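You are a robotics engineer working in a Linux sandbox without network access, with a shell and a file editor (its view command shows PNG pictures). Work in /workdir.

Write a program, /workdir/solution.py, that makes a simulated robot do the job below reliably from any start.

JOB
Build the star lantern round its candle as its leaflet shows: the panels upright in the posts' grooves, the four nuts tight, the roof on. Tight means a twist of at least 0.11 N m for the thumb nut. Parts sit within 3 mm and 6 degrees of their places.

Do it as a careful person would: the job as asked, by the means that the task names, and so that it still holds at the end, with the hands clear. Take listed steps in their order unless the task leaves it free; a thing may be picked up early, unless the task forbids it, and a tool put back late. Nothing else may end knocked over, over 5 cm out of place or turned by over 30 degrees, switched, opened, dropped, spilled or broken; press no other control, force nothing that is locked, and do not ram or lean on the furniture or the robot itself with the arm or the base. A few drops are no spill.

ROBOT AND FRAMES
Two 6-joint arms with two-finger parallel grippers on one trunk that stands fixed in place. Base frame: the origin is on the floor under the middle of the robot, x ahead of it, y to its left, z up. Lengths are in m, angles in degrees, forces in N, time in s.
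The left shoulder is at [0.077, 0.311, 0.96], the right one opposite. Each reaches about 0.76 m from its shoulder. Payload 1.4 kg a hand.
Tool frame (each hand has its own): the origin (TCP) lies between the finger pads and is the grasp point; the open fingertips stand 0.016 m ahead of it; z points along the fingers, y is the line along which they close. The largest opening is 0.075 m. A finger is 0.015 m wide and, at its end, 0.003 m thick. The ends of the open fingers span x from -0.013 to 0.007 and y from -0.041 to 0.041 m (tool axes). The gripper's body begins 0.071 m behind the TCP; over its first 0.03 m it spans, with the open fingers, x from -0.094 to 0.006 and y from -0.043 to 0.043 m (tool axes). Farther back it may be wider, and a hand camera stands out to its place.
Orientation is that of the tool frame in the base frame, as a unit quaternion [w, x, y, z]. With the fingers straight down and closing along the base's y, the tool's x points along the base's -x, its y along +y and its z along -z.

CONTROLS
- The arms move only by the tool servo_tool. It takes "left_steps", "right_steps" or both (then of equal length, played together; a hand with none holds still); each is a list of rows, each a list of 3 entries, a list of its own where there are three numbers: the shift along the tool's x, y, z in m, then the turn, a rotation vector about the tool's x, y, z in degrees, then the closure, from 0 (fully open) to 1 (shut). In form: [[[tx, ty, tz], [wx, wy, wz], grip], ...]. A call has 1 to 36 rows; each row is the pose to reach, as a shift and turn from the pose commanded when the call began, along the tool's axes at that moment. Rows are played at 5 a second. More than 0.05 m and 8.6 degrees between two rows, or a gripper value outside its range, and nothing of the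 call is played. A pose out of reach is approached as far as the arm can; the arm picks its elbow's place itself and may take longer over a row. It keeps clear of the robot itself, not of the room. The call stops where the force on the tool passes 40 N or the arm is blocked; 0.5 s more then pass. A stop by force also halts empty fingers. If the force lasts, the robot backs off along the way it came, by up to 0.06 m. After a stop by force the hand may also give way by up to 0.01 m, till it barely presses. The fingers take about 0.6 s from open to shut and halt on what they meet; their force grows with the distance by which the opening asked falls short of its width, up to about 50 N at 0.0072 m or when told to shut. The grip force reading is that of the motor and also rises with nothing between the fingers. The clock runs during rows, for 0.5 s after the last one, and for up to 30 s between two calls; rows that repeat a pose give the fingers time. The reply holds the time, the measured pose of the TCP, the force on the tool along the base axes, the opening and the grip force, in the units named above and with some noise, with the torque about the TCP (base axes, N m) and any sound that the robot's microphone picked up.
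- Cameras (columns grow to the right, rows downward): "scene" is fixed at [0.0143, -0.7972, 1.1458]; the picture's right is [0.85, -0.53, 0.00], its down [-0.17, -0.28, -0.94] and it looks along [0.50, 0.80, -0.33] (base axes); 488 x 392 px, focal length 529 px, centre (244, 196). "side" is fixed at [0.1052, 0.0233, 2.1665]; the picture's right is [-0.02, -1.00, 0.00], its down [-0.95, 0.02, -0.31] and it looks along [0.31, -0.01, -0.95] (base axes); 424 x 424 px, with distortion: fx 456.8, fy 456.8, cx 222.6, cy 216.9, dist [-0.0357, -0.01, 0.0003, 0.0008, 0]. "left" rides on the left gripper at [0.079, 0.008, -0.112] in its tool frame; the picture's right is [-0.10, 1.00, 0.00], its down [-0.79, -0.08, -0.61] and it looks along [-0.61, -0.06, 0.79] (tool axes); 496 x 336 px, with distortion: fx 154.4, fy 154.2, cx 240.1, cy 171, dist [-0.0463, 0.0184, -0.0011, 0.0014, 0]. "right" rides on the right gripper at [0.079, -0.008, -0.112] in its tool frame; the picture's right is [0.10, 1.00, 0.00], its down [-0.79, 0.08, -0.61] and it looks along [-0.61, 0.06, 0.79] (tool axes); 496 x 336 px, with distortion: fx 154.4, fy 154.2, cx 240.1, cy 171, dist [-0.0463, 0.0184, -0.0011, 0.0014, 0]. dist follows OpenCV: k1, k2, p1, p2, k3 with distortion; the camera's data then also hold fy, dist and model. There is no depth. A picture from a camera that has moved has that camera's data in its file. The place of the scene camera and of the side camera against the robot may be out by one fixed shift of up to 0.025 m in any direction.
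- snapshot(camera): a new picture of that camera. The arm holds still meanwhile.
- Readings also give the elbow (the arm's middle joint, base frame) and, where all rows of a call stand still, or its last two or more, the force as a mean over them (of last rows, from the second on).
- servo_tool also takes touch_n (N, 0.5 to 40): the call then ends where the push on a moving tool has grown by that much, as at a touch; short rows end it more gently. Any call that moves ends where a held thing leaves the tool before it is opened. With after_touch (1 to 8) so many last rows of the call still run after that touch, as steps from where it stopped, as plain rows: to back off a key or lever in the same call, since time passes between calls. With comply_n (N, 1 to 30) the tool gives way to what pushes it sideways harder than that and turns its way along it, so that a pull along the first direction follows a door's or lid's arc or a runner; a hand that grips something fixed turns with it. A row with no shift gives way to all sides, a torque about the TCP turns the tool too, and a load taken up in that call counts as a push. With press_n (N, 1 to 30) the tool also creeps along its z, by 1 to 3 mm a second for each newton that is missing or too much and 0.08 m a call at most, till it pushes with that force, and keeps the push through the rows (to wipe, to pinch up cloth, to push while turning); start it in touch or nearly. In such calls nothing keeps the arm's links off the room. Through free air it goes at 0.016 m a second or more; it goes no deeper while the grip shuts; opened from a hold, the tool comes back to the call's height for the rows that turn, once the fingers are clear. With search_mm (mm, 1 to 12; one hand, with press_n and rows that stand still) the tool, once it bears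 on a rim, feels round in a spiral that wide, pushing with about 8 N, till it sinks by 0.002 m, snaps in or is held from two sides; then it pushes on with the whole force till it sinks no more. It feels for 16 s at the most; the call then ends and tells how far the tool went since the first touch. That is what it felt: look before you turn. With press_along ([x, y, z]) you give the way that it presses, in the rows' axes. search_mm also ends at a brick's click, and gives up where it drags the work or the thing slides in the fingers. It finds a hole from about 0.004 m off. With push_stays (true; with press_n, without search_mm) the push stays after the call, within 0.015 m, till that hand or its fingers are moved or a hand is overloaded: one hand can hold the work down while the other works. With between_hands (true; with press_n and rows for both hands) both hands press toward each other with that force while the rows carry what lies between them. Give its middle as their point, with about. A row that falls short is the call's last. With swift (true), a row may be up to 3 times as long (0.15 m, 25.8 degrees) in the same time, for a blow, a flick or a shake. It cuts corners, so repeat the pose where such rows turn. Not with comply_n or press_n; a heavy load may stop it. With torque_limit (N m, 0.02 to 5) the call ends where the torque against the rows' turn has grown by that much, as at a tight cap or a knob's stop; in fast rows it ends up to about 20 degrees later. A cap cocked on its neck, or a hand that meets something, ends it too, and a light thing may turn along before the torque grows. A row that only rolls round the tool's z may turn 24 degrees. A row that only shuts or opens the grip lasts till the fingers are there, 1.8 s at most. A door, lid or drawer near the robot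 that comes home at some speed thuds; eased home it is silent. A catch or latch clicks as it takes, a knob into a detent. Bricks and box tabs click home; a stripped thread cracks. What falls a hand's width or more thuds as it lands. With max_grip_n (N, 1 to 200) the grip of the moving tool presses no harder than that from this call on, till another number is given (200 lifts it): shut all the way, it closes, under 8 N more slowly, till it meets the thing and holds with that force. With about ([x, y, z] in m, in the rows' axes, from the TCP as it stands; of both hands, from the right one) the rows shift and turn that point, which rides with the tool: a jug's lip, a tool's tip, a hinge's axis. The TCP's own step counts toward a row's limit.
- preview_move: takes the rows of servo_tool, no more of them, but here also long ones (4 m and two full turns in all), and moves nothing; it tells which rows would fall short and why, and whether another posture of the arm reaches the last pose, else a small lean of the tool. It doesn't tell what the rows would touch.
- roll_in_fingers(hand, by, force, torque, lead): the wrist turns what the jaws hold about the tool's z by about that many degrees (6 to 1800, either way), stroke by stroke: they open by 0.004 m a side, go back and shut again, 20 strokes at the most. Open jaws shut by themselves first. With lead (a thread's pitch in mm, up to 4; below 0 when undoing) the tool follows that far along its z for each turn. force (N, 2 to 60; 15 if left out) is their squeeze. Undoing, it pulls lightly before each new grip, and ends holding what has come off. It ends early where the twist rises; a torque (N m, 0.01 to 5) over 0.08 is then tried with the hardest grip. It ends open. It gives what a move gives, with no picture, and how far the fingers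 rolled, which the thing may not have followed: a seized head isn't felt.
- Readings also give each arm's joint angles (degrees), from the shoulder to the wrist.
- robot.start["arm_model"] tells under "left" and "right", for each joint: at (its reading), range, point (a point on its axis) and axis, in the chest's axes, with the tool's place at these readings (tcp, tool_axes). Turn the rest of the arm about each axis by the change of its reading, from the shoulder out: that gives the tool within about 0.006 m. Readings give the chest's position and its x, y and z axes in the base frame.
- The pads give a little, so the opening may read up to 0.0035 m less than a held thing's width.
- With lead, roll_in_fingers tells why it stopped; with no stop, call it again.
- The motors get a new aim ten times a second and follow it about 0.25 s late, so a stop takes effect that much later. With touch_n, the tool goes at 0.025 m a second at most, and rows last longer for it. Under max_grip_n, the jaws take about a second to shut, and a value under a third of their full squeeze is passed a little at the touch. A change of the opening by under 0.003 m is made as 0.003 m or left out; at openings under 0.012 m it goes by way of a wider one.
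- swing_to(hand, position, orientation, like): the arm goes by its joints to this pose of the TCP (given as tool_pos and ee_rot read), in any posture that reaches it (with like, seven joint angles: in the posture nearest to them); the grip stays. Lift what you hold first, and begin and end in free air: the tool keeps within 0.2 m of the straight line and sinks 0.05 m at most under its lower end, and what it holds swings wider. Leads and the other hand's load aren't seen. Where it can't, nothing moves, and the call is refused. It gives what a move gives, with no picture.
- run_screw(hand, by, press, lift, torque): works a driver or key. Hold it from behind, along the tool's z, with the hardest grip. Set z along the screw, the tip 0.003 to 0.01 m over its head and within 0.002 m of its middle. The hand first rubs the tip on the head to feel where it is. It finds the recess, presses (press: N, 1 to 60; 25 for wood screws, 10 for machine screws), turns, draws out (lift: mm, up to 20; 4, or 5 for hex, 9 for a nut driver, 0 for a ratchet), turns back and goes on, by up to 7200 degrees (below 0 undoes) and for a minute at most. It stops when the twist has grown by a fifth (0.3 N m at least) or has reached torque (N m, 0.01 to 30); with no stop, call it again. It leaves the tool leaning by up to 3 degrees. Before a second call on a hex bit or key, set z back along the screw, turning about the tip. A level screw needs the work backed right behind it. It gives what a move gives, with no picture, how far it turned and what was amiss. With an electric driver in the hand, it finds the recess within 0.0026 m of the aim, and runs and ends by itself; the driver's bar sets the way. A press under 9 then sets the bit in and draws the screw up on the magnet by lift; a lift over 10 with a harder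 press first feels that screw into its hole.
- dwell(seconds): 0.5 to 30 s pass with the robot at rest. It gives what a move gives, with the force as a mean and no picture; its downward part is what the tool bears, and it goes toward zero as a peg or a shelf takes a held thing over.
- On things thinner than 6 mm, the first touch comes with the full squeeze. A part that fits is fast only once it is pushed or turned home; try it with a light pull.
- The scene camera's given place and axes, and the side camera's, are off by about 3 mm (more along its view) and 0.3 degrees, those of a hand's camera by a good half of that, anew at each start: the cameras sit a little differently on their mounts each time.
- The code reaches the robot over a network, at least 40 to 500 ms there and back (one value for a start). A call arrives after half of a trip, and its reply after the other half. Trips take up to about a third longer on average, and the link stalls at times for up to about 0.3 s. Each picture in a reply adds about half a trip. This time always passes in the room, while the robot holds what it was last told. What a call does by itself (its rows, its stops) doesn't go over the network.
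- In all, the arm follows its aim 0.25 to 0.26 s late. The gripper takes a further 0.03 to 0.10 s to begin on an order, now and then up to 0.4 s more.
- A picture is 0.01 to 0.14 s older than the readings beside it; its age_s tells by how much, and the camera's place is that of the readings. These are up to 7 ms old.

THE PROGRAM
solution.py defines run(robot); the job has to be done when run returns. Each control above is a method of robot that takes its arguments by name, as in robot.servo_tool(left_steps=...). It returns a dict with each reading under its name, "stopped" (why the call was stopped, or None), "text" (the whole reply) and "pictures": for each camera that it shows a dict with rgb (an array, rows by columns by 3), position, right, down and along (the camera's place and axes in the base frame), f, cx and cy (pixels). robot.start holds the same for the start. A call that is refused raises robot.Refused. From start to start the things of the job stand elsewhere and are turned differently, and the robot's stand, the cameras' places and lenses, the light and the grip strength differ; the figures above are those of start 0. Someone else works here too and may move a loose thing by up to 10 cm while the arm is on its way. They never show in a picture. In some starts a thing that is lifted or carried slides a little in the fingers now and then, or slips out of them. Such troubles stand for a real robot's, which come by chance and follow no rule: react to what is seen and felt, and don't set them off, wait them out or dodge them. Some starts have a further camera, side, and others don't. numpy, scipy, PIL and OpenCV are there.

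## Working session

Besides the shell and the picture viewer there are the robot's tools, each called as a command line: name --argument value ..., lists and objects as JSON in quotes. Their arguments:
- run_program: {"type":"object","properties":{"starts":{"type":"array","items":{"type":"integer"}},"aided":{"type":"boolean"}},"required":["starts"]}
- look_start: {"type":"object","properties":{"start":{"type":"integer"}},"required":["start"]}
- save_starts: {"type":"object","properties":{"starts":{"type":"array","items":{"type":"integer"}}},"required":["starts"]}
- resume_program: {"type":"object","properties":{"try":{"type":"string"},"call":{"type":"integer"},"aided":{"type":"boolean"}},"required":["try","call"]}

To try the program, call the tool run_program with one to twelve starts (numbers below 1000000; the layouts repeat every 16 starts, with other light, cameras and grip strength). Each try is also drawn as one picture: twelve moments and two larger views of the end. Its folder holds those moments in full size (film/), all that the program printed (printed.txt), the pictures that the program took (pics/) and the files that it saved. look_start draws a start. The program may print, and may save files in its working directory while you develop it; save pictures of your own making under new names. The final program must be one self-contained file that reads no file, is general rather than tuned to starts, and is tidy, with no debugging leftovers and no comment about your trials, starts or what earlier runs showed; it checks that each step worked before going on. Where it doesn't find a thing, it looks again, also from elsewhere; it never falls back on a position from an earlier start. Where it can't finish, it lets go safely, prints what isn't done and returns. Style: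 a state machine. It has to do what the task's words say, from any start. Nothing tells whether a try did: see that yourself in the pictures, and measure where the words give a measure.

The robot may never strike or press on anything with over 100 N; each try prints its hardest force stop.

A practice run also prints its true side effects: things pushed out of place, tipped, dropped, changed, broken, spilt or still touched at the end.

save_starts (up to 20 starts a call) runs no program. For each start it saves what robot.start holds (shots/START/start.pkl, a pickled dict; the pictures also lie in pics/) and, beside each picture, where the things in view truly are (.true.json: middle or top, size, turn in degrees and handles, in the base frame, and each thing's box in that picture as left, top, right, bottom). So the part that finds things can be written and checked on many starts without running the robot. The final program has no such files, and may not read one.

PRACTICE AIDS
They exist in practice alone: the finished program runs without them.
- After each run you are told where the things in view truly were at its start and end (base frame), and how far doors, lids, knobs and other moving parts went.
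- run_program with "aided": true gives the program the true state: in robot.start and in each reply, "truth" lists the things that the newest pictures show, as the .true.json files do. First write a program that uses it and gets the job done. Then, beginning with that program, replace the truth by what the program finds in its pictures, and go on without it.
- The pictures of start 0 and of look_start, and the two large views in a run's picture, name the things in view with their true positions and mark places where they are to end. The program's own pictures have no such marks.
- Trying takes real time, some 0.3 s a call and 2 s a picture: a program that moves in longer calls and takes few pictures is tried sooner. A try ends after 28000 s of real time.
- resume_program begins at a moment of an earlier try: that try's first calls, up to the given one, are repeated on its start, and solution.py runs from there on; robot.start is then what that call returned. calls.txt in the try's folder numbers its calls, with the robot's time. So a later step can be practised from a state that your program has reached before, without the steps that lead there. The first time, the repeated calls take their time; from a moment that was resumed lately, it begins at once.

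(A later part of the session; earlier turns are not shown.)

```bash
cd /workdir; cat src/d_view.py src/e_world.py
```

```text
# ---------------------------------------------------------------- pictures

# Colours are log(red / green), log(blue / green) and log(green), less those of the mat.
# Per tone: the first two, their change with the third, their spreads and correlation,
# then the third and its spread.
TONES = np.array([
    [0.000, 0.000, -0.025, 0.017, 0.035, 0.030, -0.3, -0.05, 0.30],
    [0.550, -0.326, 0.039, -0.065, 0.060, 0.075, -0.7, -0.68, 0.30],
    [0.358, -0.650, -0.091, 0.450, 0.110, 0.210, -0.7, -0.35, 0.42],
    [0.336, -0.264, -0.045, 0.073, 0.035, 0.040, -0.6, 0.00, 0.32],
    [-0.181, 0.600, -0.059, 0.037, 0.080, 0.130, -0.5, -0.93, 0.32],
    [0.250, -0.165, 0.001, 0.070, 0.028, 0.030, -0.6, 0.31, 0.30],
    [0.880, 0.020, -0.177, 0.049, 0.150, 0.050, -0.2, -0.75, 0.35],
    [0.338, -0.226, -0.048, 0.060, 0.022, 0.028, -0.4, 0.29, 0.26],
    [0.186, 0.059, -0.044, 0.033, 0.045, 0.045, -0.2, -0.90, 0.55]], np.float32)


def balanced_colours(rgb):
    logs = np.log(cv2.GaussianBlur(rgb.astype(np.float32), (0, 0), 0.6) + 6)
    colours = np.dstack([logs[..., 0] - logs[..., 1], logs[..., 2] - logs[..., 1], logs[..., 1]])
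    some, mat = colours[::3, ::3].reshape(-1, 3), np.array([-0.175, -0.08, 4.75], np.float32)
    for window in ((0.11, 0.12, 0.7), (0.05, 0.05, 0.5), (0.03, 0.03, 0.4)):
        near = some[(np.abs(some - mat) < window).all(1)]
        if len(near) > 30:
            mat = np.median(near, axis=0)
    return colours - mat


def tone_chances(rgb):
    """For each tone a map of the chance that a pixel shows it, from 0 to 255."""
    red, blue, light = np.moveaxis(balanced_colours(rgb), 2, 0).copy()
    odds = []
    for u, v, du, dv, su, sv, r, level, sl in TONES:
        a, b = (red - u - du * light) / su, (blue - v - dv * light) / sv
        off = (a * a - 2 * r * a * b + b * b) / (1 - r * r) + ((light - level) / sl) ** 2
        odds.append((1 + off / 12) ** -7.5 / (su * sv * sl * np.sqrt(1 - r * r)))
    chances = np.array(odds) / (sum(odds) + 1)
    chances[WOOD] += 0.6 * chances[TABLE] + 0.4 * chances[WAX]
    return np.round(np.minimum(chances, 1) * 255).astype(np.uint8)


class View:
    """One picture, with its camera's pose T and the posed shapes of the robot that may hide things."""

    def __init__(self, picture, arm=None, stance=()):
        self.arm, self.stance = arm, stance
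        self.rgb = np.ascontiguousarray(picture["rgb"])
        self.size = np.array(self.rgb.shape[1::-1])
        self.focal = np.array([picture["f"], picture.get("fy", picture["f"])])
        self.centre = np.array([picture["cx"], picture["cy"]]) - 0.5
        self.dist = np.array(picture.get("dist", np.zeros(5)), float)
        self.image, self.chances = self.rgb.astype(np.float32), tone_chances(self.rgb)
        self.T = self.reading = camera_pose(picture)
        self.screens = []

    @property
    def eye(self):
        return self.T[:3, 3]

    def chance(self, tone, uv):
        return pixels(self.chances[tone], uv) / np.float32(255)

    def project(self, points):
        """The points' pixels, and which of them lie within the picture."""
        P = (points - self.eye) @ self.T[:3, :3]
        z = np.maximum(P[..., 2], 1e-3)
        x, y = np.clip(P[..., 0] / z, -3, 3), np.clip(P[..., 1] / z, -3, 3)
        k1, k2, p1, p2, k3 = self.dist
        r2 = x * x + y * y
        near = np.minimum(r2, 4)
        radial = 1 + near * (k1 + near * (k2 + near * k3))
        uv = np.stack([x * radial + 2 * p1 * x * y + p2 * (r2 + 2 * x * x),
                       y * radial + p1 * (r2 + 2 * y * y) + 2 * p2 * x * y], -1) * self.focal + self.centre
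        return uv, (P[..., 2] > 0.02) & (r2 < 3.5) & ((uv > 2) & (uv < self.size - 3)).all(-1)

    def open_part(self, screens, level, step=2):
        """A map of where the camera sees down to the given level past all screens."""
        u, v = np.meshgrid(*(np.arange(0, n, step) + (step - 1) / 2 for n in self.size))
        K = np.array([[self.focal[0], 0, self.centre[0]], [0, self.focal[1], self.centre[1]], [0, 0, 1]])
        rays = cv2.undistortPoints(np.c_[u.ravel(), v.ravel()][:, None], K, self.dist)[:, 0]
        rays = np.c_[rays, np.ones(len(rays))] @ self.T[:3, :3].T
        points = self.eye + rays * ((self.eye[2] - level) / np.maximum(-rays[:, 2:], 0.2))
        free = in_sight(self.eye, points, screens).reshape(u.shape).astype(np.float32)
        return cv2.resize(free, None, fx=step, fy=step)[:self.size[1], :self.size[0]]


def pixels(image, uv):
    uv = uv.astype(np.float32)
    flat = uv.reshape(len(uv), -1, 2)
    values = cv2.remap(image, flat[..., 0], flat[..., 1], cv2.INTER_LINEAR, borderMode=cv2.BORDER_REPLICATE)
    return values.reshape(uv.shape[:-1] + image.shape[2:])


def in_sight(eye, points, screens):
    """Which points are not hidden from eye. A screen is a shape, its pose and a margin."""
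    free = np.ones(len(points), bool)
    rays = points - eye
    lengths = np.linalg.norm(rays, axis=1)
    for shape, T, grow in screens:
        centre, radius = apply(T, shape.centre) - eye, shape.radius + 2 * abs(grow)
        along = rays @ centre / lengths
        near = free & (centre @ centre - along ** 2 < radius ** 2) & (along > -radius) & (along - radius < lengths)
        if near.any():
            back = inv(T)
            free[near] = ~shape.blocks(apply(back, eye), apply(back, points[near]), grow)
    return free


class Outline:
    """Points on the visible edges of a posed shape, and where the picture shows these edges."""

    def __init__(self, view, shape, T, screens, reach):
        eye = apply(inv(T), view.eye)
        rays = eye - (shape.a + shape.b) / 2
        one, other = (rays * shape.one_face).sum(1) > 0, (rays * shape.other_face).sum(1) > 0
        rim = one != other
        shown = np.nonzero(np.where(shape.smooth | (reach > 4), rim, one | other))[0]
        run, rays = shape.b[shown] - shape.a[shown], rays[shown]
        length = np.linalg.norm(np.cross(run, rays), axis=1) / (rays * rays).sum(1) * view.focal[0]
        count = np.clip(np.round(length / 2.5 + 0.3), 0, 60).astype(int)
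        edge = np.repeat(shown, count)
        part = (np.arange(len(edge)) - np.repeat(np.cumsum(count) - count, count) + 0.5) / np.repeat(count, count)
        points = apply(T, shape.a[edge] + part[:, None] * (shape.b[edge] - shape.a[edge]))
        uv, good = view.project(points)
        good[good] = in_sight(view.eye, points[good], screens + [(shape, T, -0.4 * MM)])
        edge, self.points, self.uv = edge[good], points[good], uv[good]
        self.rim, self.tone = rim[edge], shape.tone[edge]
        if len(edge) < 4:
            self.points, self.rim, self.shift, self.strength = self.points[:0], self.rim[:0], np.zeros(0), np.zeros(0)
            return
        moves = (view.project(self.points[:, None] + 1e-5 * np.eye(3))[0] - self.uv[:, None]) / 1e-5
        self.along = unit(np.einsum("nk,nkd->nd", (shape.b[edge] - shape.a[edge]) @ T[:3, :3].T, moves))
        self.across = self.along[:, ::-1] * [-1, 1]
        slope = np.einsum("nkd,nd->nk", moves, self.across)
        outward = (shape.one_face[edge] + shape.other_face[edge]) @ T[:3, :3].T
        flip = np.where((slope * outward).sum(1) < 0, -1, 1)[:, None]
        self.across, slope = self.across * flip, slope * flip
        self.slopes = np.c_[slope, np.cross(self.points, slope)]
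        self.shift, self.strength = (self.by_tone if reach > 4 else self.by_contrast)(view, reach)

    def __len__(self):
        return len(self.points)

    def profiles(self, view, steps):
        uv = self.uv[:, None] + steps[:, None] * self.across[:, None]
        chance = np.zeros(uv.shape[:2])
        for tone in np.unique(self.tone):
            chance[self.tone == tone] = view.chance(tone, uv[self.tone == tone])
        return uv, chance

    def by_tone(self, view, reach):
        """Where the shape's tone ends, seen from inside."""
        width = int(np.clip(reach / 2, 3, 8))
        steps = np.arange(-int(reach) - width, int(reach) + width) + 0.5
        total = np.pad(np.cumsum(self.profiles(view, steps)[1], axis=1), ((0, 0), (1, 0)))
        drop = (2 * total[:, width:-width] - total[:, :-2 * width] - total[:, 2 * width:]) / width
        places = np.arange(-int(reach), int(reach) + 1)
        best = (drop * np.exp(-0.5 * (places / reach) ** 2)).argmax(1)
        return places[best].astype(float), np.clip(drop[np.arange(len(best)), best] * 1.5, 0, 1) ** 2

    def by_contrast(self, view, reach):
        """The likeliest step of colour across each edge, to a fraction of a pixel."""
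        steps = np.arange(-np.ceil(reach) - 2, np.ceil(reach) + 2.1, 0.5)
        uv, chance = self.profiles(view, steps)
        colour = sum(pixels(view.image, uv + k * self.along[:, None]) for k in (-1, 0, 1)) / 3
        step = colour[:, 5:-1] - colour[:, 1:-5]
        step -= 0.6 * self.rim[:, None, None] * step.mean(2, keepdims=True)
        step = np.linalg.norm(step, axis=2)
        gate = np.where(self.rim[:, None], 0.15 + 0.85 * chance[:, :-8] * (1 - 0.6 * chance[:, 8:]), 0.5)
        before, here, after, places = step[:, :-2], step[:, 1:-1], step[:, 2:], steps[4:-4]
        strength = ((here >= after) & (here > before)) * gate * here ** 2 / (here ** 2 + 12 ** 2)
        best = (strength * np.sqrt(here) * np.exp(-0.5 * (places / reach) ** 2)).argmax(1)
        at = np.arange(len(best)), best
        bend = np.minimum(before[at] - 2 * here[at] + after[at], -1e-6)
        return places[best] + np.clip(0.25 * (before[at] - after[at]) / bend, -0.5, 0.5), strength[at]

    def evidence(self, twist, tolerance):
        """Information matrix and vector about the shape's twist against the camera.

        Points that miss by more than tolerance pixels after the given twist count little,
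        and the points of one outline are not independent: more of them add less and less,
        and the light may widen or shift it as a whole.
        """
        miss = self.shift - self.slopes @ twist
        weight = self.strength / (1 + (miss / tolerance) ** 2) ** 2
        weight = weight / (1 + weight.sum() / 50) / (0.6 * tolerance) ** 2
        columns = np.c_[self.slopes, self.shift, 0.35 * self.rim, 0.1 * self.across]
        A = columns.T @ (columns * weight[:, None])
        A = A[:6, :7] - A[:6, 7:] @ np.linalg.solve(A[7:, 7:] + np.eye(3), A[7:, :7])
        return A[:, :6], A[:, 6]

    def support(self):
        """For each point how well the picture bears it out, from 0 to 1."""
        return self.strength * np.exp(-0.5 * (self.shift / 0.6) ** 2)


def refine(views, shape, T, screens, deviations, reaches, axes=np.eye(3)):
    """Draws a shape's pose to the edges in the views. The deviations of its middle are along the axes."""
    for reach in reaches:
        middle = pose(apply(T, shape.centre), axes)
        J = twists(middle) @ spun(axes) * deviations
        outlines = [o for o in (Outline(view, shape, T, view.screens + screens, reach) for view in views) if len(o)]
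        step = np.zeros(6)
        for ease in (2.5, 1.0) if outlines else ():
            A, b = map(sum, zip(*(o.evidence(J @ step, ease * (0.4 + 0.2 * reach)) for o in outlines)))
            step = np.linalg.solve(J.T @ A @ J + np.eye(6), J.T @ b)
        T = middle @ nudged(np.eye(4), step * deviations) @ inv(middle) @ T
    return T


def merit(views, shape, T, screens):
    """How well views bear a pose out: a sum to compare poses by, and the shares of its rim and its tone."""
    total = rim = borne = area = matched = 0.0
    for view in views:
        outline = Outline(view, shape, T, view.screens + screens, 1.5)
        support = outline.support()
        seen, share = tone_match(view, shape, T, view.screens + screens)
        total += (support - np.where(outline.rim, 0.3, 0.15)).sum() + seen * (share - 0.5) / 12
        rim, borne = rim + outline.rim.sum(), borne + support[outline.rim].sum()
        area, matched = area + seen, matched + seen * share
    return total, borne / (rim + 10), matched / (area + 30)


def tone_match(view, shape, T, screens):
    """The visible area of a posed shape in pixels, and the share of it that has the shape's tones."""
    points, normals = apply(T, shape.skin[:, :3]), shape.skin[:, 3:6] @ T[:3, :3].T
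    rays = view.eye - points
    area = (rays * normals).sum(1) / np.linalg.norm(rays, axis=1) ** 3 * shape.patch * view.focal[0] ** 2
    uv, good = view.project(points)
    good &= area > 0
    good[good] = in_sight(view.eye, points[good], screens + [(shape, T, -0.4 * MM)])
    total, matched = area[good].sum(), 0.0
    for tone in np.unique(shape.skin[good, 6]):
        of_tone = good & (shape.skin[:, 6] == tone)
        matched += area[of_tone] @ view.chance(int(tone), uv[of_tone])
    return total, matched / max(total, 1e-9)


# ---------------------------------------------------------------- the filter

def spread(shift, turn, height=None, lean=None):
    """Standard deviations of a nudge from mm and degrees; height and lean default to shift and turn."""
    height, lean = shift if height is None else height, turn if lean is None else lean
    return np.r_[np.array([shift, shift, height]) * MM, np.array([lean, lean, turn]) * DEG]


MAT_DOUBT = spread(15, 2, 5, 0.001)


class Thing:
    """A part, or the mat. Its pose is kept in the frame of what carries it: the mat, a hand or the base."""

    def __init__(self, kind, first):
        self.kind, self.shape = kind, SHAPES[kind]
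        self.states = slice(first, first + 6)
        self.local = self.carrier = self.seat = self.last_seen = None
        self.done, self.searches, self.plans, self.shunned = False, 0, 0, []

    @property
    def known(self):
        return self.local is not None and (not isinstance(self.carrier, Thing) or self.carrier.known)

    @property
    def held(self):
        return isinstance(self.carrier, Arm)

    def rides(self, owner):
        """Whether it is owner, or moves with it."""
        return owner in (self, self.carrier) or (isinstance(self.carrier, Thing) and self.carrier.rides(owner))

    @property
    def middle(self):
        return apply(self.T, self.shape.centre)

    def parent(self):
        if self.carrier is None:
            return np.eye(4)
        return self.carrier.tool() if self.held else self.carrier.T

    @property
    def T(self):
        return self.parent() @ self.local


class World:
    """A Kalman filter over both arms' errors and the poses of all things."""

    KIT = ["mat", "base", "cup", "candle", "frame", "roof"] + ["post", "panel", "nut"] * 4

    def __init__(self, start):
        n = len(ERROR_SPREAD)
        self.arms = [Arm(name, start, i * n) for i, name in enumerate(HANDS)]
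        self.things = [Thing(kind, 2 * n + 6 * i) for i, kind in enumerate(self.KIT)]
        self.mat, self.base = self.things[:2]
        self.veils = []
        self.P = np.diag(np.r_[ERROR_SPREAD, ERROR_SPREAD, np.zeros(6 * len(self.KIT))] ** 2)

    def parts(self, kind=None):
        return [thing for thing in self.things[1:] if thing.known and kind in (None, thing.kind)]

    def other(self, arm):
        return self.arms[arm is self.arms[0]]

    def forget(self, states, deviations):
        self.P[states, :] = self.P[:, states] = 0
        self.P[states, states] = np.diag(np.square(deviations))

    def put(self, thing, T, deviations):
        thing.carrier = None if thing is self.mat else self.mat
        thing.local = inv(thing.parent()) @ T
        self.forget(thing.states, deviations)

    def lose(self, thing):
        """From now on the thing's place is unknown."""
        if thing.known:
            thing.last_seen, thing.searches = inv(self.mat.T) @ thing.T, 0
        thing.local = thing.carrier = thing.seat = None
        thing.done = False
        self.forget(thing.states, np.zeros(6))

    def loosen(self, thing, deviations, about=None):
        """Adds doubt about a thing's pose; its turns are about a point in its carrier's frame."""
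        M = twists(pose(np.zeros(3) if about is None else about - thing.local[:3, 3])) * deviations
        self.P[thing.states, thing.states] += M @ M.T

    def moved(self, arm, kept=np.zeros(6)):
        """A motion keeps these shares of the play in the joints, and adds a new, unknown one."""
        states = slice(arm.states.start + PLAY.start, arm.states.stop)
        arm.errors[PLAY] *= kept
        self.P[states, :] *= kept[:, None]
        self.P[:, states] *= kept
        self.P[states, states] += np.diag((1 - kept ** 2) * PLAY_SPREAD ** 2)

    def slopes(self, owner, camera=False):
        """The twist of a thing, a tool or its camera for a change of each state."""
        J = np.zeros((6, len(self.P)))
        if isinstance(owner, Arm):
            J[:, owner.states] = owner.slopes(camera)
        elif owner is not None:
            J += self.slopes(owner.carrier)
            J[:, owner.states] = twists(owner.T) @ spun(owner.parent()[:3, :3])
        return J

    def hand_over(self, thing, carrier):
        """From now on the thing moves with carrier."""
        T, J = thing.T, self.slopes(thing)
        thing.carrier = carrier
        thing.local = inv(thing.parent()) @ T
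        F = np.eye(len(self.P))
        F[thing.states] = np.linalg.solve(twists(T) @ spun(thing.parent()[:3, :3]), J - self.slopes(carrier))
        self.P = F @ self.P @ F.T

    def shift_states(self, d):
        for arm in self.arms:
            arm.errors = arm.errors + d[arm.states]
        for thing in self.things:
            if thing.local is not None:
                thing.local = nudged(thing.local, d[thing.states])

    def screens(self, but=None):
        """The shapes on the table that may hide a thing."""
        screens = [(thing.shape, thing.T, 0.2 * MM) for thing in self.parts() if thing is not but]
        return screens + [(STANDS, self.mat.T, 0.0), (self.mat.shape, self.mat.T, -2 * MM), (PLATFORM, np.eye(4), 0.01)]

    def ground(self, points):
        """The height of what lies under points in the mat's frame: table, mat, rack, rails, base or frame."""
        x, y = points[..., 0] / MM, points[..., 1] / MM
        on_mat = (np.abs(x) < MAT_HALF[0]) & (np.abs(y) < MAT_HALF[1])
        on_rack = (np.abs(x - 42) < 85) & (np.abs(y - 300) < 47)
        on_rails = (np.abs(x - 70) < 70) & (np.abs(np.abs(y + 290) - 30) < 4)
        heights = np.select([on_rack, on_rails, on_mat], [17 * MM, 9 * MM, 0], TABLE_Z - MAT_Z)
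        for kind, top in (("base", PLATE), ("frame", FRAME_HEIGHT)):
            for T in [inv(self.mat.T) @ thing.T for thing in self.parts(kind) if not thing.held]:
                heights[(np.abs(apply(inv(T), points)[..., :2]) < 60 * MM).all(-1)] = T[2, 3] + top * MM
        return heights

    def dropped(self, kind, R, middle):
        """The pose, in the mat's frame, of a part turned by R and let down with its middle over a point."""
        shape = SHAPES[kind]
        T = pose(np.r_[middle[:2], 0] - R @ shape.centre, R)
        points = apply(T, shape.wire)
        heights = self.ground(points)
        if kind == "panel" and R[2, 2] > 0.9:
            heights = np.minimum(heights, 4 * MM)
        return shifted(T, UP * (heights - points[:, 2]).max())

    def stance(self):
        return [(arm.q, arm.opening) for arm in self.arms]

    def stand(self, stance):
        for arm, (q, opening) in zip(self.arms, stance):
            arm.q, arm.opening = q, opening

    def view(self, picture, arm):
        """A hand camera's picture, with how both arms stand in it."""
        view = View(picture, arm, self.stance())
        self.place_view(view)
        return view

    def fit_mounts(self, views):
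        """The cameras' places as read on their tools; a mean, since the tools' readings are rounded."""
        for k, arm in enumerate(self.arms):
            mounts = [inv(link_frames(arm.shoulder, view.stance[k][0])[-1]) @ view.reading
                      for view in views if view.arm is arm]
            arm.mount = nudged(arm.mount, np.mean([offset(arm.mount, mount) for mount in mounts], axis=0))

    def calibrate(self, batches, reach):
        """Goes through batches of earlier views, with all the first doubt about the arms and the mat."""
        now = self.stance()
        self.forget(self.mat.states, MAT_DOUBT)
        for arm in self.arms:
            self.forget(arm.states, ERROR_SPREAD)
        for views in batches:
            self.observe(views, reach)
            for arm in self.arms:
                self.moved(arm)
        self.stand(now)

    def place_view(self, view):
        self.stand(view.stance)
        arm = view.arm
        arm.q = joint_angles(arm.shoulder, view.reading @ inv(arm.mount))
        view.T = arm.tool() @ arm.eye()
        view.screens = [(arm.bodies()[0][0], arm.tool(), 1.5 * MM)]
        view.screens += [(shape, T, 3 * MM) for shape, T in self.other(arm).bodies()]

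    def blur(self, view, thing, J):
        """How far off the thing's corners may appear, in pixels."""
        points = apply(thing.T, corners(thing.shape.low, thing.shape.high))
        C = J @ self.P @ J.T
        moves = [np.c_[np.eye(3), -skew(point)] for point in points]
        return view.focal[0] * np.mean([np.sqrt(np.trace(M @ C @ M.T) / 2) / max(norm(point - view.eye), 0.05)
                                        for M, point in zip(moves, points)])

    def observe(self, views, widest=40):
        """Updates the filter by the things' edges in hand cameras' pictures, from coarse to fine."""
        total, slopes, reaches = np.zeros(len(self.P)), {}, {}
        for view in views:
            self.place_view(view)
            eye = self.slopes(view.arm, camera=True)
            for thing in [self.mat] + self.parts():
                slopes[view, thing] = self.slopes(thing) - eye
                reaches[view, thing] = np.clip(2.5 * self.blur(view, thing, slopes[view, thing]), 3, widest)
        while reaches:
            found = [(Outline(view, thing.shape, thing.T, view.screens + self.screens(thing), reach),
                      slopes[view, thing], reach) for (view, thing), reach in reaches.items()]
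            step = np.zeros(len(total))
            for ease in (2.5, 1.5, 1.0):
                information, pull = np.zeros(self.P.shape), np.zeros(len(total))
                for outline, J, reach in found:
                    if len(outline):
                        A, b = outline.evidence(J @ step, ease * (0.25 + 0.2 * reach))
                        information, pull = information + J.T @ A @ J, pull + J.T @ b
                P = np.linalg.solve(np.eye(len(total)) + self.P @ information, self.P)
                step = P @ (pull + information @ total) - total
            total += step
            self.shift_states(step)
            for view in views:
                self.place_view(view)
            if max(reaches.values()) <= 1.5:
                self.P = (P + P.T) / 2
                break
            reaches = {key: max(reach * 0.65, 1.5) for key, reach in reaches.items()}

    def follow(self, thing, views, deviations):
        """Goes after a thing that may have shifted on its carrier. Returns the shares of its rim and its tone."""
        screens = self.screens(thing)
        T = refine(views, thing.shape, thing.T, screens, deviations, (14, 9, 6, 3.5, 2, 1.5), thing.parent()[:3, :3])
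        here, there = (merit(views, thing.shape, each, screens) for each in (thing.T, T))
        if there[0] < here[0] + 0.15 * abs(here[0]) + 4:
            return here[1:]
        middle = apply(thing.local, thing.shape.centre)
        thing.local = inv(thing.parent()) @ T
        self.loosen(thing, deviations / 2, middle)
        self.observe(views, 3)
        return there[1:]
```

```bash
cd /workdir; cat src/f_find.py src/g_space.py src/i_rig.py
```

```text
# ---------------------------------------------------------------- finding things

CELL = 4 * MM


def grid(low, high):
    return np.stack(np.meshgrid(*(np.arange(a, b, CELL) for a, b in zip(low, high)), [0.0], indexing="ij"), -1)[:, :, 0]


def tone_map(views, masks, points, tone):
    """The chance of a tone at a grid of points, as a mean over the views that see each; and their weight."""
    total, weights = 0, 1e-3
    for view, mask in zip(views, masks):
        uv, good = view.project(points)
        weight = good * pixels(mask, uv) * np.minimum(0.25 / np.linalg.norm(points - view.eye, axis=2), 1) ** 2
        total, weights = total + weight * view.chance(tone, uv), weights + weight
    return (total / weights).astype(np.float32), weights


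def find_mat(views):
    """A first, rough pose of the mat: the place where a rectangle of its size covers the most teal."""
    low, high, best = (-0.1, -0.9), (1.1, 0.9), (0, None)
    masks = [view.open_part(view.screens, MAT_Z) * (1 - view.chances[GREY] / np.float32(255)) for view in views]
    for yaw in np.arange(-20, 21, 2.5) * DEG:
        T = pose((0, 0, MAT_Z), rot_z(yaw))
        teal, weights = tone_map(views, masks, apply(T, grid(low, high)), TEAL)
        vote = ((teal - 0.3) * (weights > 0.01)).astype(np.float32)
        score = cv2.boxFilter(vote, -1, tuple(int(2 * half * MM / CELL) | 1 for half in MAT_HALF[::-1]))
        cell = np.unravel_index(score.argmax(), score.shape)
        if score.max() > max(best[0], 0.1):
            best = score.max(), T @ pose([*(low + CELL * np.array(cell)), 0])
    return best[1]


def rest_table():
    """Per kind the ways it can rest: its turn, the period of its yaw, and the yaw steps worth trying."""
    up, side, over = np.eye(3), rot_x(np.pi / 2), rot_x(np.pi)
    table = {"base": [(up, 90, 9)], "frame": [(up, 90, 9)],
             "panel": [(up, 180, 18), (side, 360, 24)],
             "roof": [(up, 90, 6), (rot_x(124.7 * DEG), 360, 18)],
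             "post": [(up, 360, 24), (side, 360, 24), (side @ rot_z(np.pi / 2), 360, 24),
                      (side @ rot_z(np.pi), 360, 24)],
             "candle": [(up, 0, 1), (side, 360, 18)],
             "cup": [(up, 0, 1), (over, 0, 1), (side, 360, 12)],
             "nut": [(up, 0, 1), (side, 360, 12), (over, 0, 1)]}
    return {kind: [(R, [rot_z(period * DEG * k / steps) @ R for k in range(steps)]) for R, period, steps in rests]
            for kind, rests in table.items()}


RESTS = rest_table()
MAIN_TONE = {"base": BROWN, "frame": BROWN, "panel": BLUE, "roof": RED, "post": WOOD, "candle": WAX,
             "cup": BRASS, "nut": BRASS}
STANDING = {"panel": [(np.array(slot) * MM, rot_z(np.pi / 2)) for slot in RACK_SLOTS],
            "frame": [(np.array(FRAME_STAND) * MM, np.eye(3))]}
FLAT, LOOSE, ANYHOW = spread(3, 8, 0.05, 0.05), spread(3, 8, 0.3, 4), spread(3, 8, 3, 8)


def probes(shape, tone, R):
    """Points within and just beside a shape that is turned by R, from the ground under its middle."""
    skin = shape.skin[shape.skin[:, 6] == tone, :3]
    inside = (skin[::len(skin) // 40] - shape.centre) @ R.T * 0.85
    ring = inside + 9 * MM * np.c_[np.resize(circle(1, n=7), (len(inside), 2)), np.zeros(len(inside))]
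    ring = np.vstack([ring, inside + (unit(inside * [1, 1, 0]) * 0.15 * shape.radius + 0.8 * (ring - inside))])
    ring = ring[~shape.blocks(shape.centre + 10 * R[2], ring @ R + shape.centre - 0.1 * R[2], 3 * MM)]
    foot = UP * ((shape.tips - shape.centre) @ R[2]).min()
    return inside - foot, ring - foot


class Finder:
    """Looks for parts in a set of views. All its poses are in the mat's frame."""

    def __init__(self, world, views):
        self.world, self.views, self.mat = world, views, world.mat.T

    def nearest(self, point, count):
        point = apply(self.mat, point)
        seeing = [view for view in self.views if view.project(point)[1]
                  and in_sight(view.eye, point[None], view.screens)[0]]
        return sorted(seeing, key=lambda view: norm(view.eye - point))[:count]

    def guesses(self, kind, low, high):
        """Places where a part's tone fills its shape and no more, best first, with the turns that may fit."""
        for place, R in STANDING.get(kind, ()):
            if (low < place).all() and (place < high).all():
                yield place, [R]
        shape, tone = SHAPES[kind], MAIN_TONE[kind]
        levels = np.arange(-4, 2 * shape.radius / MM, 7) * MM
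        masks = [self.mask(view, tone) for view in self.views]
        floor = grid(low, high)
        if kind not in ("base", "frame"):
            floor[..., 2] = self.world.ground(floor)
        pad, (nx, ny) = int(shape.radius / CELL) + 5, floor.shape[:2]
        volume = np.array([np.pad(tone_map(self.views, masks, apply(self.mat, floor + UP * level), tone)[0], pad)
                           for level in levels])
        turns, scores = [], []
        for rest, yaws in RESTS[kind]:
            inside, beside = probes(shape, tone, rest)
            for R in yaws:
                means = []
                for points in (inside, beside):
                    cells = np.round((points @ (R @ rest.T).T)[:, :2] / CELL).astype(int) + pad
                    layers = np.abs(points[:, 2:] - levels).argmin(1)
                    means.append(sum(volume[k, i:i + nx, j:j + ny] for (i, j), k in zip(cells, layers)) / len(points))
                turns.append(R)
                scores.append(cv2.dilate(means[0] - 0.7 * means[1], None))
        best = cv2.GaussianBlur(np.max(scores, axis=0), (0, 0), 1)
        for _ in range(6):
            i, j = np.unravel_index(best.argmax(), best.shape)
            if best[i, j] < 0.2:
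                return
            here = np.array([score[i, j] for score in scores])
            yield low + CELL * np.array([i, j]), [R for R, score in zip(turns, here) if score > 0.85 * here.max() - 0.04]
            cv2.circle(best, (int(j), int(i)), max(int(0.4 * shape.radius / CELL), 4), 0, -1)

    def mask(self, view, tone):
        """Where a view may show something new. Wood can be told only against the mat."""
        known = [(thing.shape, thing.T, 1.5 * MM) for thing in self.world.parts()
                 if tone == BROWN or MAIN_TONE[thing.kind] != BROWN]
        mask = view.open_part(view.screens + known, self.mat[2, 3])
        if tone == WOOD:
            mask *= 1 - view.open_part([(SHAPES["mat"], self.mat, -2 * MM)], self.mat[2, 3] - 0.01)
        return mask

    def refine(self, shape, T, deviations, views, reaches):
        return inv(self.mat) @ refine(views, shape, self.mat @ T, self.world.screens(), deviations, reaches)

    def merit(self, shape, T, views):
        """The merits of a pose; one that is not upright has to show more."""
        total, *shares = merit(views, shape, self.mat @ T, self.world.screens())
        return total - (0.08 * abs(total) + 2) * (int(T[2, 2] < 0.99) + int(T[2, 2] < -0.5)), *shares

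    def settle(self, kind, middle, turns):
        """The best pose of a part near a point: its merits, the pose, and how free it is to shift and lean."""
        shape, dropped = SHAPES[kind], self.world.dropped
        views = self.nearest(np.r_[middle, 0.01 + self.world.ground(np.r_[middle, 0][None])], 6)
        flat, tried, found = LOOSE if kind == "panel" else FLAT, [], []
        for R in turns:
            T = self.refine(shape, dropped(kind, R, middle), FLAT, views[:3], (8, 3.5))
            T = dropped(kind, T[:3, :3], apply(T, shape.centre))
            tried.append((self.merit(shape, T, views[:3])[0], T))
        for _, T in sorted(tried, key=lambda entry: -entry[0])[:4]:
            T = self.refine(shape, T, flat, views, (3, 2, 1.5))
            found.append((self.merit(shape, T, views), T, flat))
        (best, rim, _), T, _ = max(found, key=lambda entry: entry[0][0])
        middle, ring = apply(T, shape.centre), np.c_[circle(1), np.zeros(16)]
        under = self.world.ground(middle + 1.2 * shape.radius * ring)
        starts = [T] if rim < 0.45 else []
        if np.ptp(under) > 0 and kind != "base" and (rim < 0.45 or kind not in ("panel", "frame")):
            slope = unit(np.cross(UP, (under.mean() - under) @ ring))
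            starts = [T] + [dropped(kind, rot_exp(slope * lean * DEG) @ R, middle)
                            for lean in (14, 30) for R in (T[:3, :3], rot_z(yaw_of(T)))]
        for start in starts:
            T = self.refine(shape, start, ANYHOW, views, (5, 3, 2, 1.5, 1.5))
            total, *shares = self.merit(shape, T, views)
            found.append(((total - 0.06 * abs(best) - 2, *shares), T, ANYHOW))
        return max(found, key=lambda entry: entry[0][0])

    def find(self, things, low, high, needed):
        """Puts missing things of one kind where the views show them, within a window on the table."""
        world, kind, shape, things = self.world, things[0].kind, things[0].shape, list(things)
        for middle, turns in self.guesses(kind, np.array(low), np.array(high)):
            if any(norm(apply(inv(self.mat), other.middle)[:2] - middle) < 0.013 for other in world.parts()):
                continue
            (_, edges, tones), T, doubt = self.settle(kind, middle, turns)
            free = all(gap_between(shape, self.mat @ T, other.shape, other.T, 0) > -3 * MM for other in world.parts())
            if edges > 0.15 and edges + tones > needed and free:
                world.put(things.pop(0), self.mat @ T, doubt / 2)
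            if not things:
                return


# ---------------------------------------------------------------- free space

class Trouble(Exception):
    """A step that did not go as planned."""


class Space:
    """What one arm has to keep clear of, as the world stands."""

    def __init__(self, world, arm, skip=(), alone=False, more=()):
        self.arm, mat = arm, world.mat.T
        self.load = [(thing.shape, inv(arm.tool()) @ thing.T) for thing in world.parts() if thing.rides(arm)]
        self.solids = [(thing.shape, thing.T, 0) for thing in world.parts()
                       if not thing.rides(arm) and thing not in skip]
        self.solids += [(shape, mat, 0) for shape in (world.mat.shape, STANDS, TABLE_TOP, *world.veils)]
        self.solids += [(*body, 0) for body in more]
        self.solids += [(ROOM, mat, 0.012), (PLATFORM, np.eye(4), 0.02)]
        if not alone:
            self.solids += [(shape, T, 0.02) for shape, T in world.other(arm).bodies()]
        self.backs = np.array([inv(T) for _, T, _ in self.solids])
        self.boxes = np.array([[shape.low - grow, shape.high + grow] for shape, _, grow in self.solids])

    def gaps(self, bodies, enough):
        """The clearances, where less than enough, between posed shapes and the solids."""
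        found = []
        for body, B in bodies:
            centres = self.backs[:, :3] @ B @ np.r_[body.centre, 1]
            apart = np.linalg.norm(centres - np.clip(centres, self.boxes[:, 0], self.boxes[:, 1]), axis=1)
            for k in np.nonzero(apart < body.radius + enough)[0]:
                shape, T, grow = self.solids[k]
                found.append(gap_between(shape, T, body, B, enough + grow) - grow)
        return np.array(found + [enough])

    def gap(self, q, enough):
        """The clearance of the arm, with what it holds, at the readings q."""
        bodies = self.arm.bodies(q)
        return self.gaps(bodies + [(shape, bodies[0][1] @ T) for shape, T in self.load], enough).min()

    def branches(self, root, tree):
        """Ways on from a posture: straight up or back, by the shoulder, up to parking height, then by chance."""
        T, rng = self.arm.tool(root[0][0]), np.random.default_rng(0)
        moves = self.arm.solve(np.array([shifted(T, d) for d in (0.04 * UP, -0.05 * T[:3, 2], 0.09 * UP)]))
        lifts = [np.clip(root[0][0] + high * np.array([0, -1, 0, 0.4, 0, 0]) * DEG, *LIMITS.T) for high in (7, 14, 24)]
        for q in sorted((q for q in [*moves, *lifts] if not np.isnan(q[0])), key=lambda q: swept(q, root[0][0])):
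            yield root, q
        for way, gap in tree[::-1]:
            yield (way, gap), np.r_[way[-1][0], PARKED[1:4], way[-1][4:]]
        for _ in range(60):
            way, gap = tree[rng.integers(len(tree))]
            yield (way, gap), self.arm.solve(shifted(self.arm.tool(way[-1]), rng.normal((-0.015, 0, 0.025), 0.035)))

    def free(self, a, b, first, last):
        """Whether the way from a to b keeps a clearance that starts at first and ends at last."""
        length = swept(a, b)
        u = np.linspace(0, 1, int(length / 0.012) + 2)
        grown = 0.15 * np.maximum(length * u - 0.02, 0)
        needs = np.minimum(np.minimum(first + grown, last + grown[::-1]), MARGIN)
        return all(self.gap(a + u[k] * (b - a), MARGIN) >= needs[k] for k in np.argsort(np.arange(len(u)) * 0.618 % 1))

    def route(self, start, end):
        """The corners of a free way between two postures, or None. Ways grow from both ends till they meet."""
        trees = [[([q], self.gap(q, MARGIN) - 1.5 * MM)] for q in (start, end)]
        (_, first), (_, last) = trees[0][0], trees[1][0]
        if last < -4 * MM:
            return None
        if self.free(start, end, first, last):
            return [end]
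        for growths in zip(*(self.branches(tree[0], tree) for tree in trees)):
            for side, ((way, before), q) in enumerate(growths):
                gap = -1 if np.isnan(q[0]) else self.gap(q, MARGIN) - 1.5 * MM
                if gap < min(before, 0.01) or not self.free(way[-1], q, before, gap):
                    continue
                trees[side].append((way + [q], gap))
                for other, there in trees[1 - side][:7] + trees[1 - side][7:][-4:]:
                    if self.free(q, other[-1], gap, there):
                        return (way + [q] + other[::-1])[::1 - 2 * side][1:]
        return None


MARGIN = 0.018
PARKED = np.array([0, -10, 95, 70, 0, 0]) * DEG


def swept(a, b):
    """About how far the hand's parts go between two postures."""
    return norm((b - a) * [0.45, 0.45, 0.4, 0.28, 0.2, 0.11])


def strain(q):
    """A cost for postures near a joint's limit, or far from plain."""
    room = np.minimum(q - LIMITS[:, 0], LIMITS[:, 1] - q) / DEG
    return (np.maximum(1 - room / [10, 10, 22, 10, 25, 12], 0) ** 2).sum(-1) * 3 + (q[..., 4] / 0.8) ** 2


def viewpoints(world, arm, points, before=(), busy=(), distance=0.17):
    """Postures that show the points from near by, and from another side than before; best first.

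    The posed shapes in busy are where the other arm is going to be.
    """
    middle, space = np.mean(points, axis=0), Space(world, arm)
    heading = np.arctan2(*(middle - arm.shoulder[:3, 3])[1::-1])
    turns = np.array([rot_z(heading) @ rot_y(np.pi - tilt * DEG) @ rot_x(side * DEG) @ rot_z(roll * DEG)
                      for tilt in (0, 18, 36, 54, 72) for side in (-25, 0, 25) for roll in (-90, -45, 0, 45, 90)])
    sights = unit([(-0.3, 0, 1), (-0.55, -0.6, 1), (-0.55, 0.6, 1), (-0.2, -0.35, 1), (-0.2, 0.35, 1),
                   (0.1, -0.7, 1), (0.1, 0.7, 1), (0.15, 0, 1)])
    ranges = distance * np.array([1, 1.15, 1.35, 1.6, 1.9, 2.3])
    R, sight, far = (np.array(column) for column in zip(*itertools.product(turns, sights, ranges)))
    rays, poses = np.einsum("nij,nj->ni", R, sight), np.tile(np.eye(4), (len(R), 1, 1))
    poses[:, :3, :3], poses[:, :3, 3] = R, middle - rays * far[:, None] - R @ arm.eye()[:3, 3]
    qs, poses = np.vstack([arm.solve(poses), arm.q]), np.vstack([poses, [arm.tool()]])
    eyes = poses @ arm.eye()
    seen = np.einsum("npi,nij->npj", points - eyes[:, None, :3, 3], eyes[:, :3, :3])
    framed = (np.abs(seen[..., :2]) < seen[..., 2:] * [1.4, 0.98]).all((1, 2))
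    rays = middle - eyes[:, :3, 3]
    costs = 3 * np.linalg.norm(rays, axis=1) / distance + 3 * (unit(rays)[:, 2] + 0.65) ** 2
    costs += strain(qs) + 0.35 * np.linalg.norm(qs - arm.q, axis=1) + np.where(framed, 0, np.nan)
    costs[-1] -= 0.7
    for eye in before:
        costs += 4 * (unit(rays) @ unit(middle - eye)) ** 4
    order = np.argsort(costs)[:np.isfinite(costs).sum()]
    hand = np.vstack([arm.bodies()[0][0].tips[::7], CAMERA.tips[::3]])
    hands = np.einsum("nij,pj->npi", poses[order, :3, :3], hand) + poses[order, None, :3, 3]
    free = np.ones(len(order), bool)
    for shape, T, grow in space.solids + [(*body, 0.013) for body in busy]:
        local = apply(inv(T), hands)
        near = free[:, None] & ((local > shape.low - grow - 0.022) & (local < shape.high + grow + 0.022)).all(2)
        near[near] = shape.distance(local[near]) < grow + 0.022
        free &= ~near.any(1)
    screens = [(shape, T, grow) for shape, T, grow in world.screens()
               if shape.distance(apply(inv(T), points)).min() > 2 * MM + grow]
    screens += [(shape, T, 3 * MM) for shape, T in (busy[:4] or world.other(arm).bodies())]
    for k in order[free][:500]:
        bodies = arm.bodies(qs[k])
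        if (in_sight(eyes[k, :3, 3], points, screens + [(*bodies[0], 2 * MM)]).mean() > 0.6
                and space.gap(qs[k], 0.025) > 0.02
                and all(gap_between(*body, *other, 0.035) >= 0.035 for body in bodies for other in busy)):
            yield qs[k]


# ---------------------------------------------------------------- moving and looking

# A fading shake of the joints frees them of their friction, so that they come to rest on their aim.
SHAKE = np.array([0.5, 0.6, -0.6, 0.5, 0.3, 0.45]) * DEG
FADE = np.r_[np.linspace(1.4, 0.3, 14), 0]
FULL, GENTLE, UPRIGHT, STILL = np.array([[1] * 6, [0.55, 0.8, 0.8, 0.8, 0.7, 0.8], [0, 0.8, 0.8, 0.8, 0, 0], [0] * 6])
LASTING = np.array([0, 1, 1, 1, 1, 1])


class Stopped(Trouble):
    """The robot ended a motion before its last row."""


class Rig:
    """The robot's controls, in terms of true poses. It keeps the world up to date."""

    def __init__(self, robot, world):
        self.robot, self.world = robot, world

    def note(self, reply):
        for arm in self.world.arms:
            arm.read(reply)
        return reply

    def play(self, arm, qs, **options):
        """Commands the postures one by one, allowing for the droop under a load."""
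        for first in range(0, len(qs), 36):
            aims = [link_frames(arm.shoulder, q + arm.droop)[-1] for q in qs[first:first + 36]]
            steps = [inv(arm.aim) @ T for T in aims]
            rows = [[D[:3, 3].tolist(), (rot_log(D[:3, :3]) / DEG).tolist(), arm.closure] for D in steps]
            reply = self.note(self.robot.servo_tool(**{arm.name + "_steps": rows}, **options))
            arm.aim = aims[-1]
            if reply["stopped"] or any("reach" in key for key in reply):
                arm.aim, arm.adrift = read_pose(reply, arm.name), True
                raise Stopped(reply["stopped"] or f"the {arm.name} arm fell short")
            if arm.width and not arm.holds:
                raise Trouble(f"the {arm.name} hand is empty")

    def steady(self, arm):
        """After a stop, the pose that the arm is told to keep is not known exactly. This sets it anew."""
        if arm.adrift:
            x, y, z, w = Rotation.from_matrix(arm.aim[:3, :3]).as_quat()
            with contextlib.suppress(self.robot.Refused):
                reply = self.robot.swing_to(hand=arm.name, position=arm.aim[:3, 3].tolist(),
                                            orientation=[w, x, y, z], like=list(arm.joints))
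                arm.adrift = bool(self.note(reply)["stopped"])

    @staticmethod
    def commanded(arm):
        return joint_angles(arm.shoulder, arm.aim) - arm.droop

    def aimed(self, arm):
        """The true pose that the tool is told to take."""
        return arm.tool(self.commanded(arm) + arm.errors[PLAY] * LASTING)

    @staticmethod
    def posture(arm, T):
        q = joint_angles(nudged(arm.shoulder, arm.errors[SHOULDER]), T, arm.errors[LINKS])
        if np.isnan(q).any():
            raise Trouble("out of reach")
        return q - arm.bends(q) - arm.errors[PLAY] * LASTING

    @staticmethod
    def glide(arm, a, b):
        """Postures from one to another that start and end softly."""
        poses = [link_frames(arm.shoulder, q)[-1] for q in np.linspace(a, b, 9)]
        steps = np.array([offset(A, B) for A, B in zip(poses, poses[1:])])
        longest = max(np.linalg.norm(steps[:, :3], axis=1).max() / 0.045, np.linalg.norm(steps[:, 3:], axis=1).max() / 0.14)
        u = np.linspace(0, 1, int(12 * longest * (1.3 if arm.width else 1)) + 3)[1:, None]
        return list(a + u * u * (3 - 2 * u) * (b - a))

    def travel(self, arm, q):
        """Takes a free way to a posture, and tells whether there was one."""
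        self.steady(arm)
        if swept(q, self.commanded(arm)) < MM:
            return True
        way = Space(self.world, arm).route(arm.q, q)
        if way is not None:
            self.world.moved(arm)
            self.play(arm, [row for a, b in zip([self.commanded(arm)] + way, way) for row in self.glide(arm, a, b) + [b]])
        return way is not None

    def line(self, arm, T, shake=STILL, step=5 * MM, fade=True, **options):
        """Goes straight to a pose, shaking the joints by the given shares on the way and at its end."""
        now = self.aimed(arm)
        d = offset(now, T)
        count = int(max(norm(d[:3]), 0.1 * norm(d[3:])) / step) + 1
        qs = [self.posture(arm, nudged(now, d * k / count)) for k in range(1, count + 1)]
        sizes = np.r_[np.ones(max(count - 4, 0)), FADE] if fade and shake.any() else np.r_[np.ones(count), 0]
        qs += qs[-1:] * (len(sizes) - count)
        self.world.moved(arm, np.exp(-swept(qs[-1], arm.q) / 0.15) * np.r_[0.95 * (shake is UPRIGHT), [0.97] * 5])
        self.play(arm, qs + np.outer(sizes * (-1) ** np.arange(len(sizes)), shake * SHAKE), **options)

    def stir(self, arm, T, radius, rows=26):
        """Comes down to a pose in small circles and twists, so that a part finds its way into an opening."""
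        now, k = self.aimed(arm), np.arange(1, rows + 1)[:, None]
        size = np.minimum(np.minimum(k / 3, (rows - k) / 6), 1)
        circles = size * radius * np.c_[np.cos(k * 0.9), np.sin(k * 0.9), np.zeros((rows, 3)), 22 * np.sin(k * 0.62)]
        way = np.minimum(k / (rows - 6), 1) * offset(now, T)
        qs = [self.posture(arm, nudged(now, d)) for d in way + circles]
        self.world.moved(arm, 0.97 * LASTING)
        self.play(arm, qs + 0.8 * size * (-1) ** k * GENTLE * SHAKE)

    def turn(self, arm, path, start, end, step, **options):
        """Follows a path of poses, given by an angle, with a soft start and end."""
        u = np.linspace(0, 1, int(1.5 * abs(end - start) / step) + 3)[1:]
        qs = [self.posture(arm, path(angle)) for angle in start + u * u * (3 - 2 * u) * (end - start)]
        sizes = np.r_[np.ones(len(qs) - 1), 0.7, 0.45, 0.25, 0]
        self.world.moved(arm)
        self.play(arm, qs + qs[-1:] * 3 + np.outer(sizes * (-1) ** np.arange(len(sizes)), GENTLE * SHAKE),
                  swift=True, **options)

    def weigh(self, arm, trust):
        """Takes a share of what the joints fall short after a shake in free air as their droop."""
        droop = arm.droop + trust * (self.commanded(arm) - arm.q) * [0, 1, 1, 1, 1, 0]
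        arm.droop = np.clip(droop, -1.3 * DEG, 1.3 * DEG)

    def fingers(self, arm, opening):
        arm.closure, arm.width = 1 - opening / 0.075, 0.0
        self.play(arm, [self.commanded(arm)])

    def grip(self, arm, force):
        arm.closure, arm.width = 1.0, 0.0
        self.play(arm, [self.commanded(arm)] * 2, max_grip_n=force)
        arm.width = max(arm.opening, 0.1 * MM)

    def snap(self, arm):
        return self.world.view(self.robot.snapshot(camera=arm.name)["pictures"][arm.name], arm)

    def look(self, *arms):
        views = [self.snap(arm) for arm in arms]
        self.world.observe(views)
        return views
```

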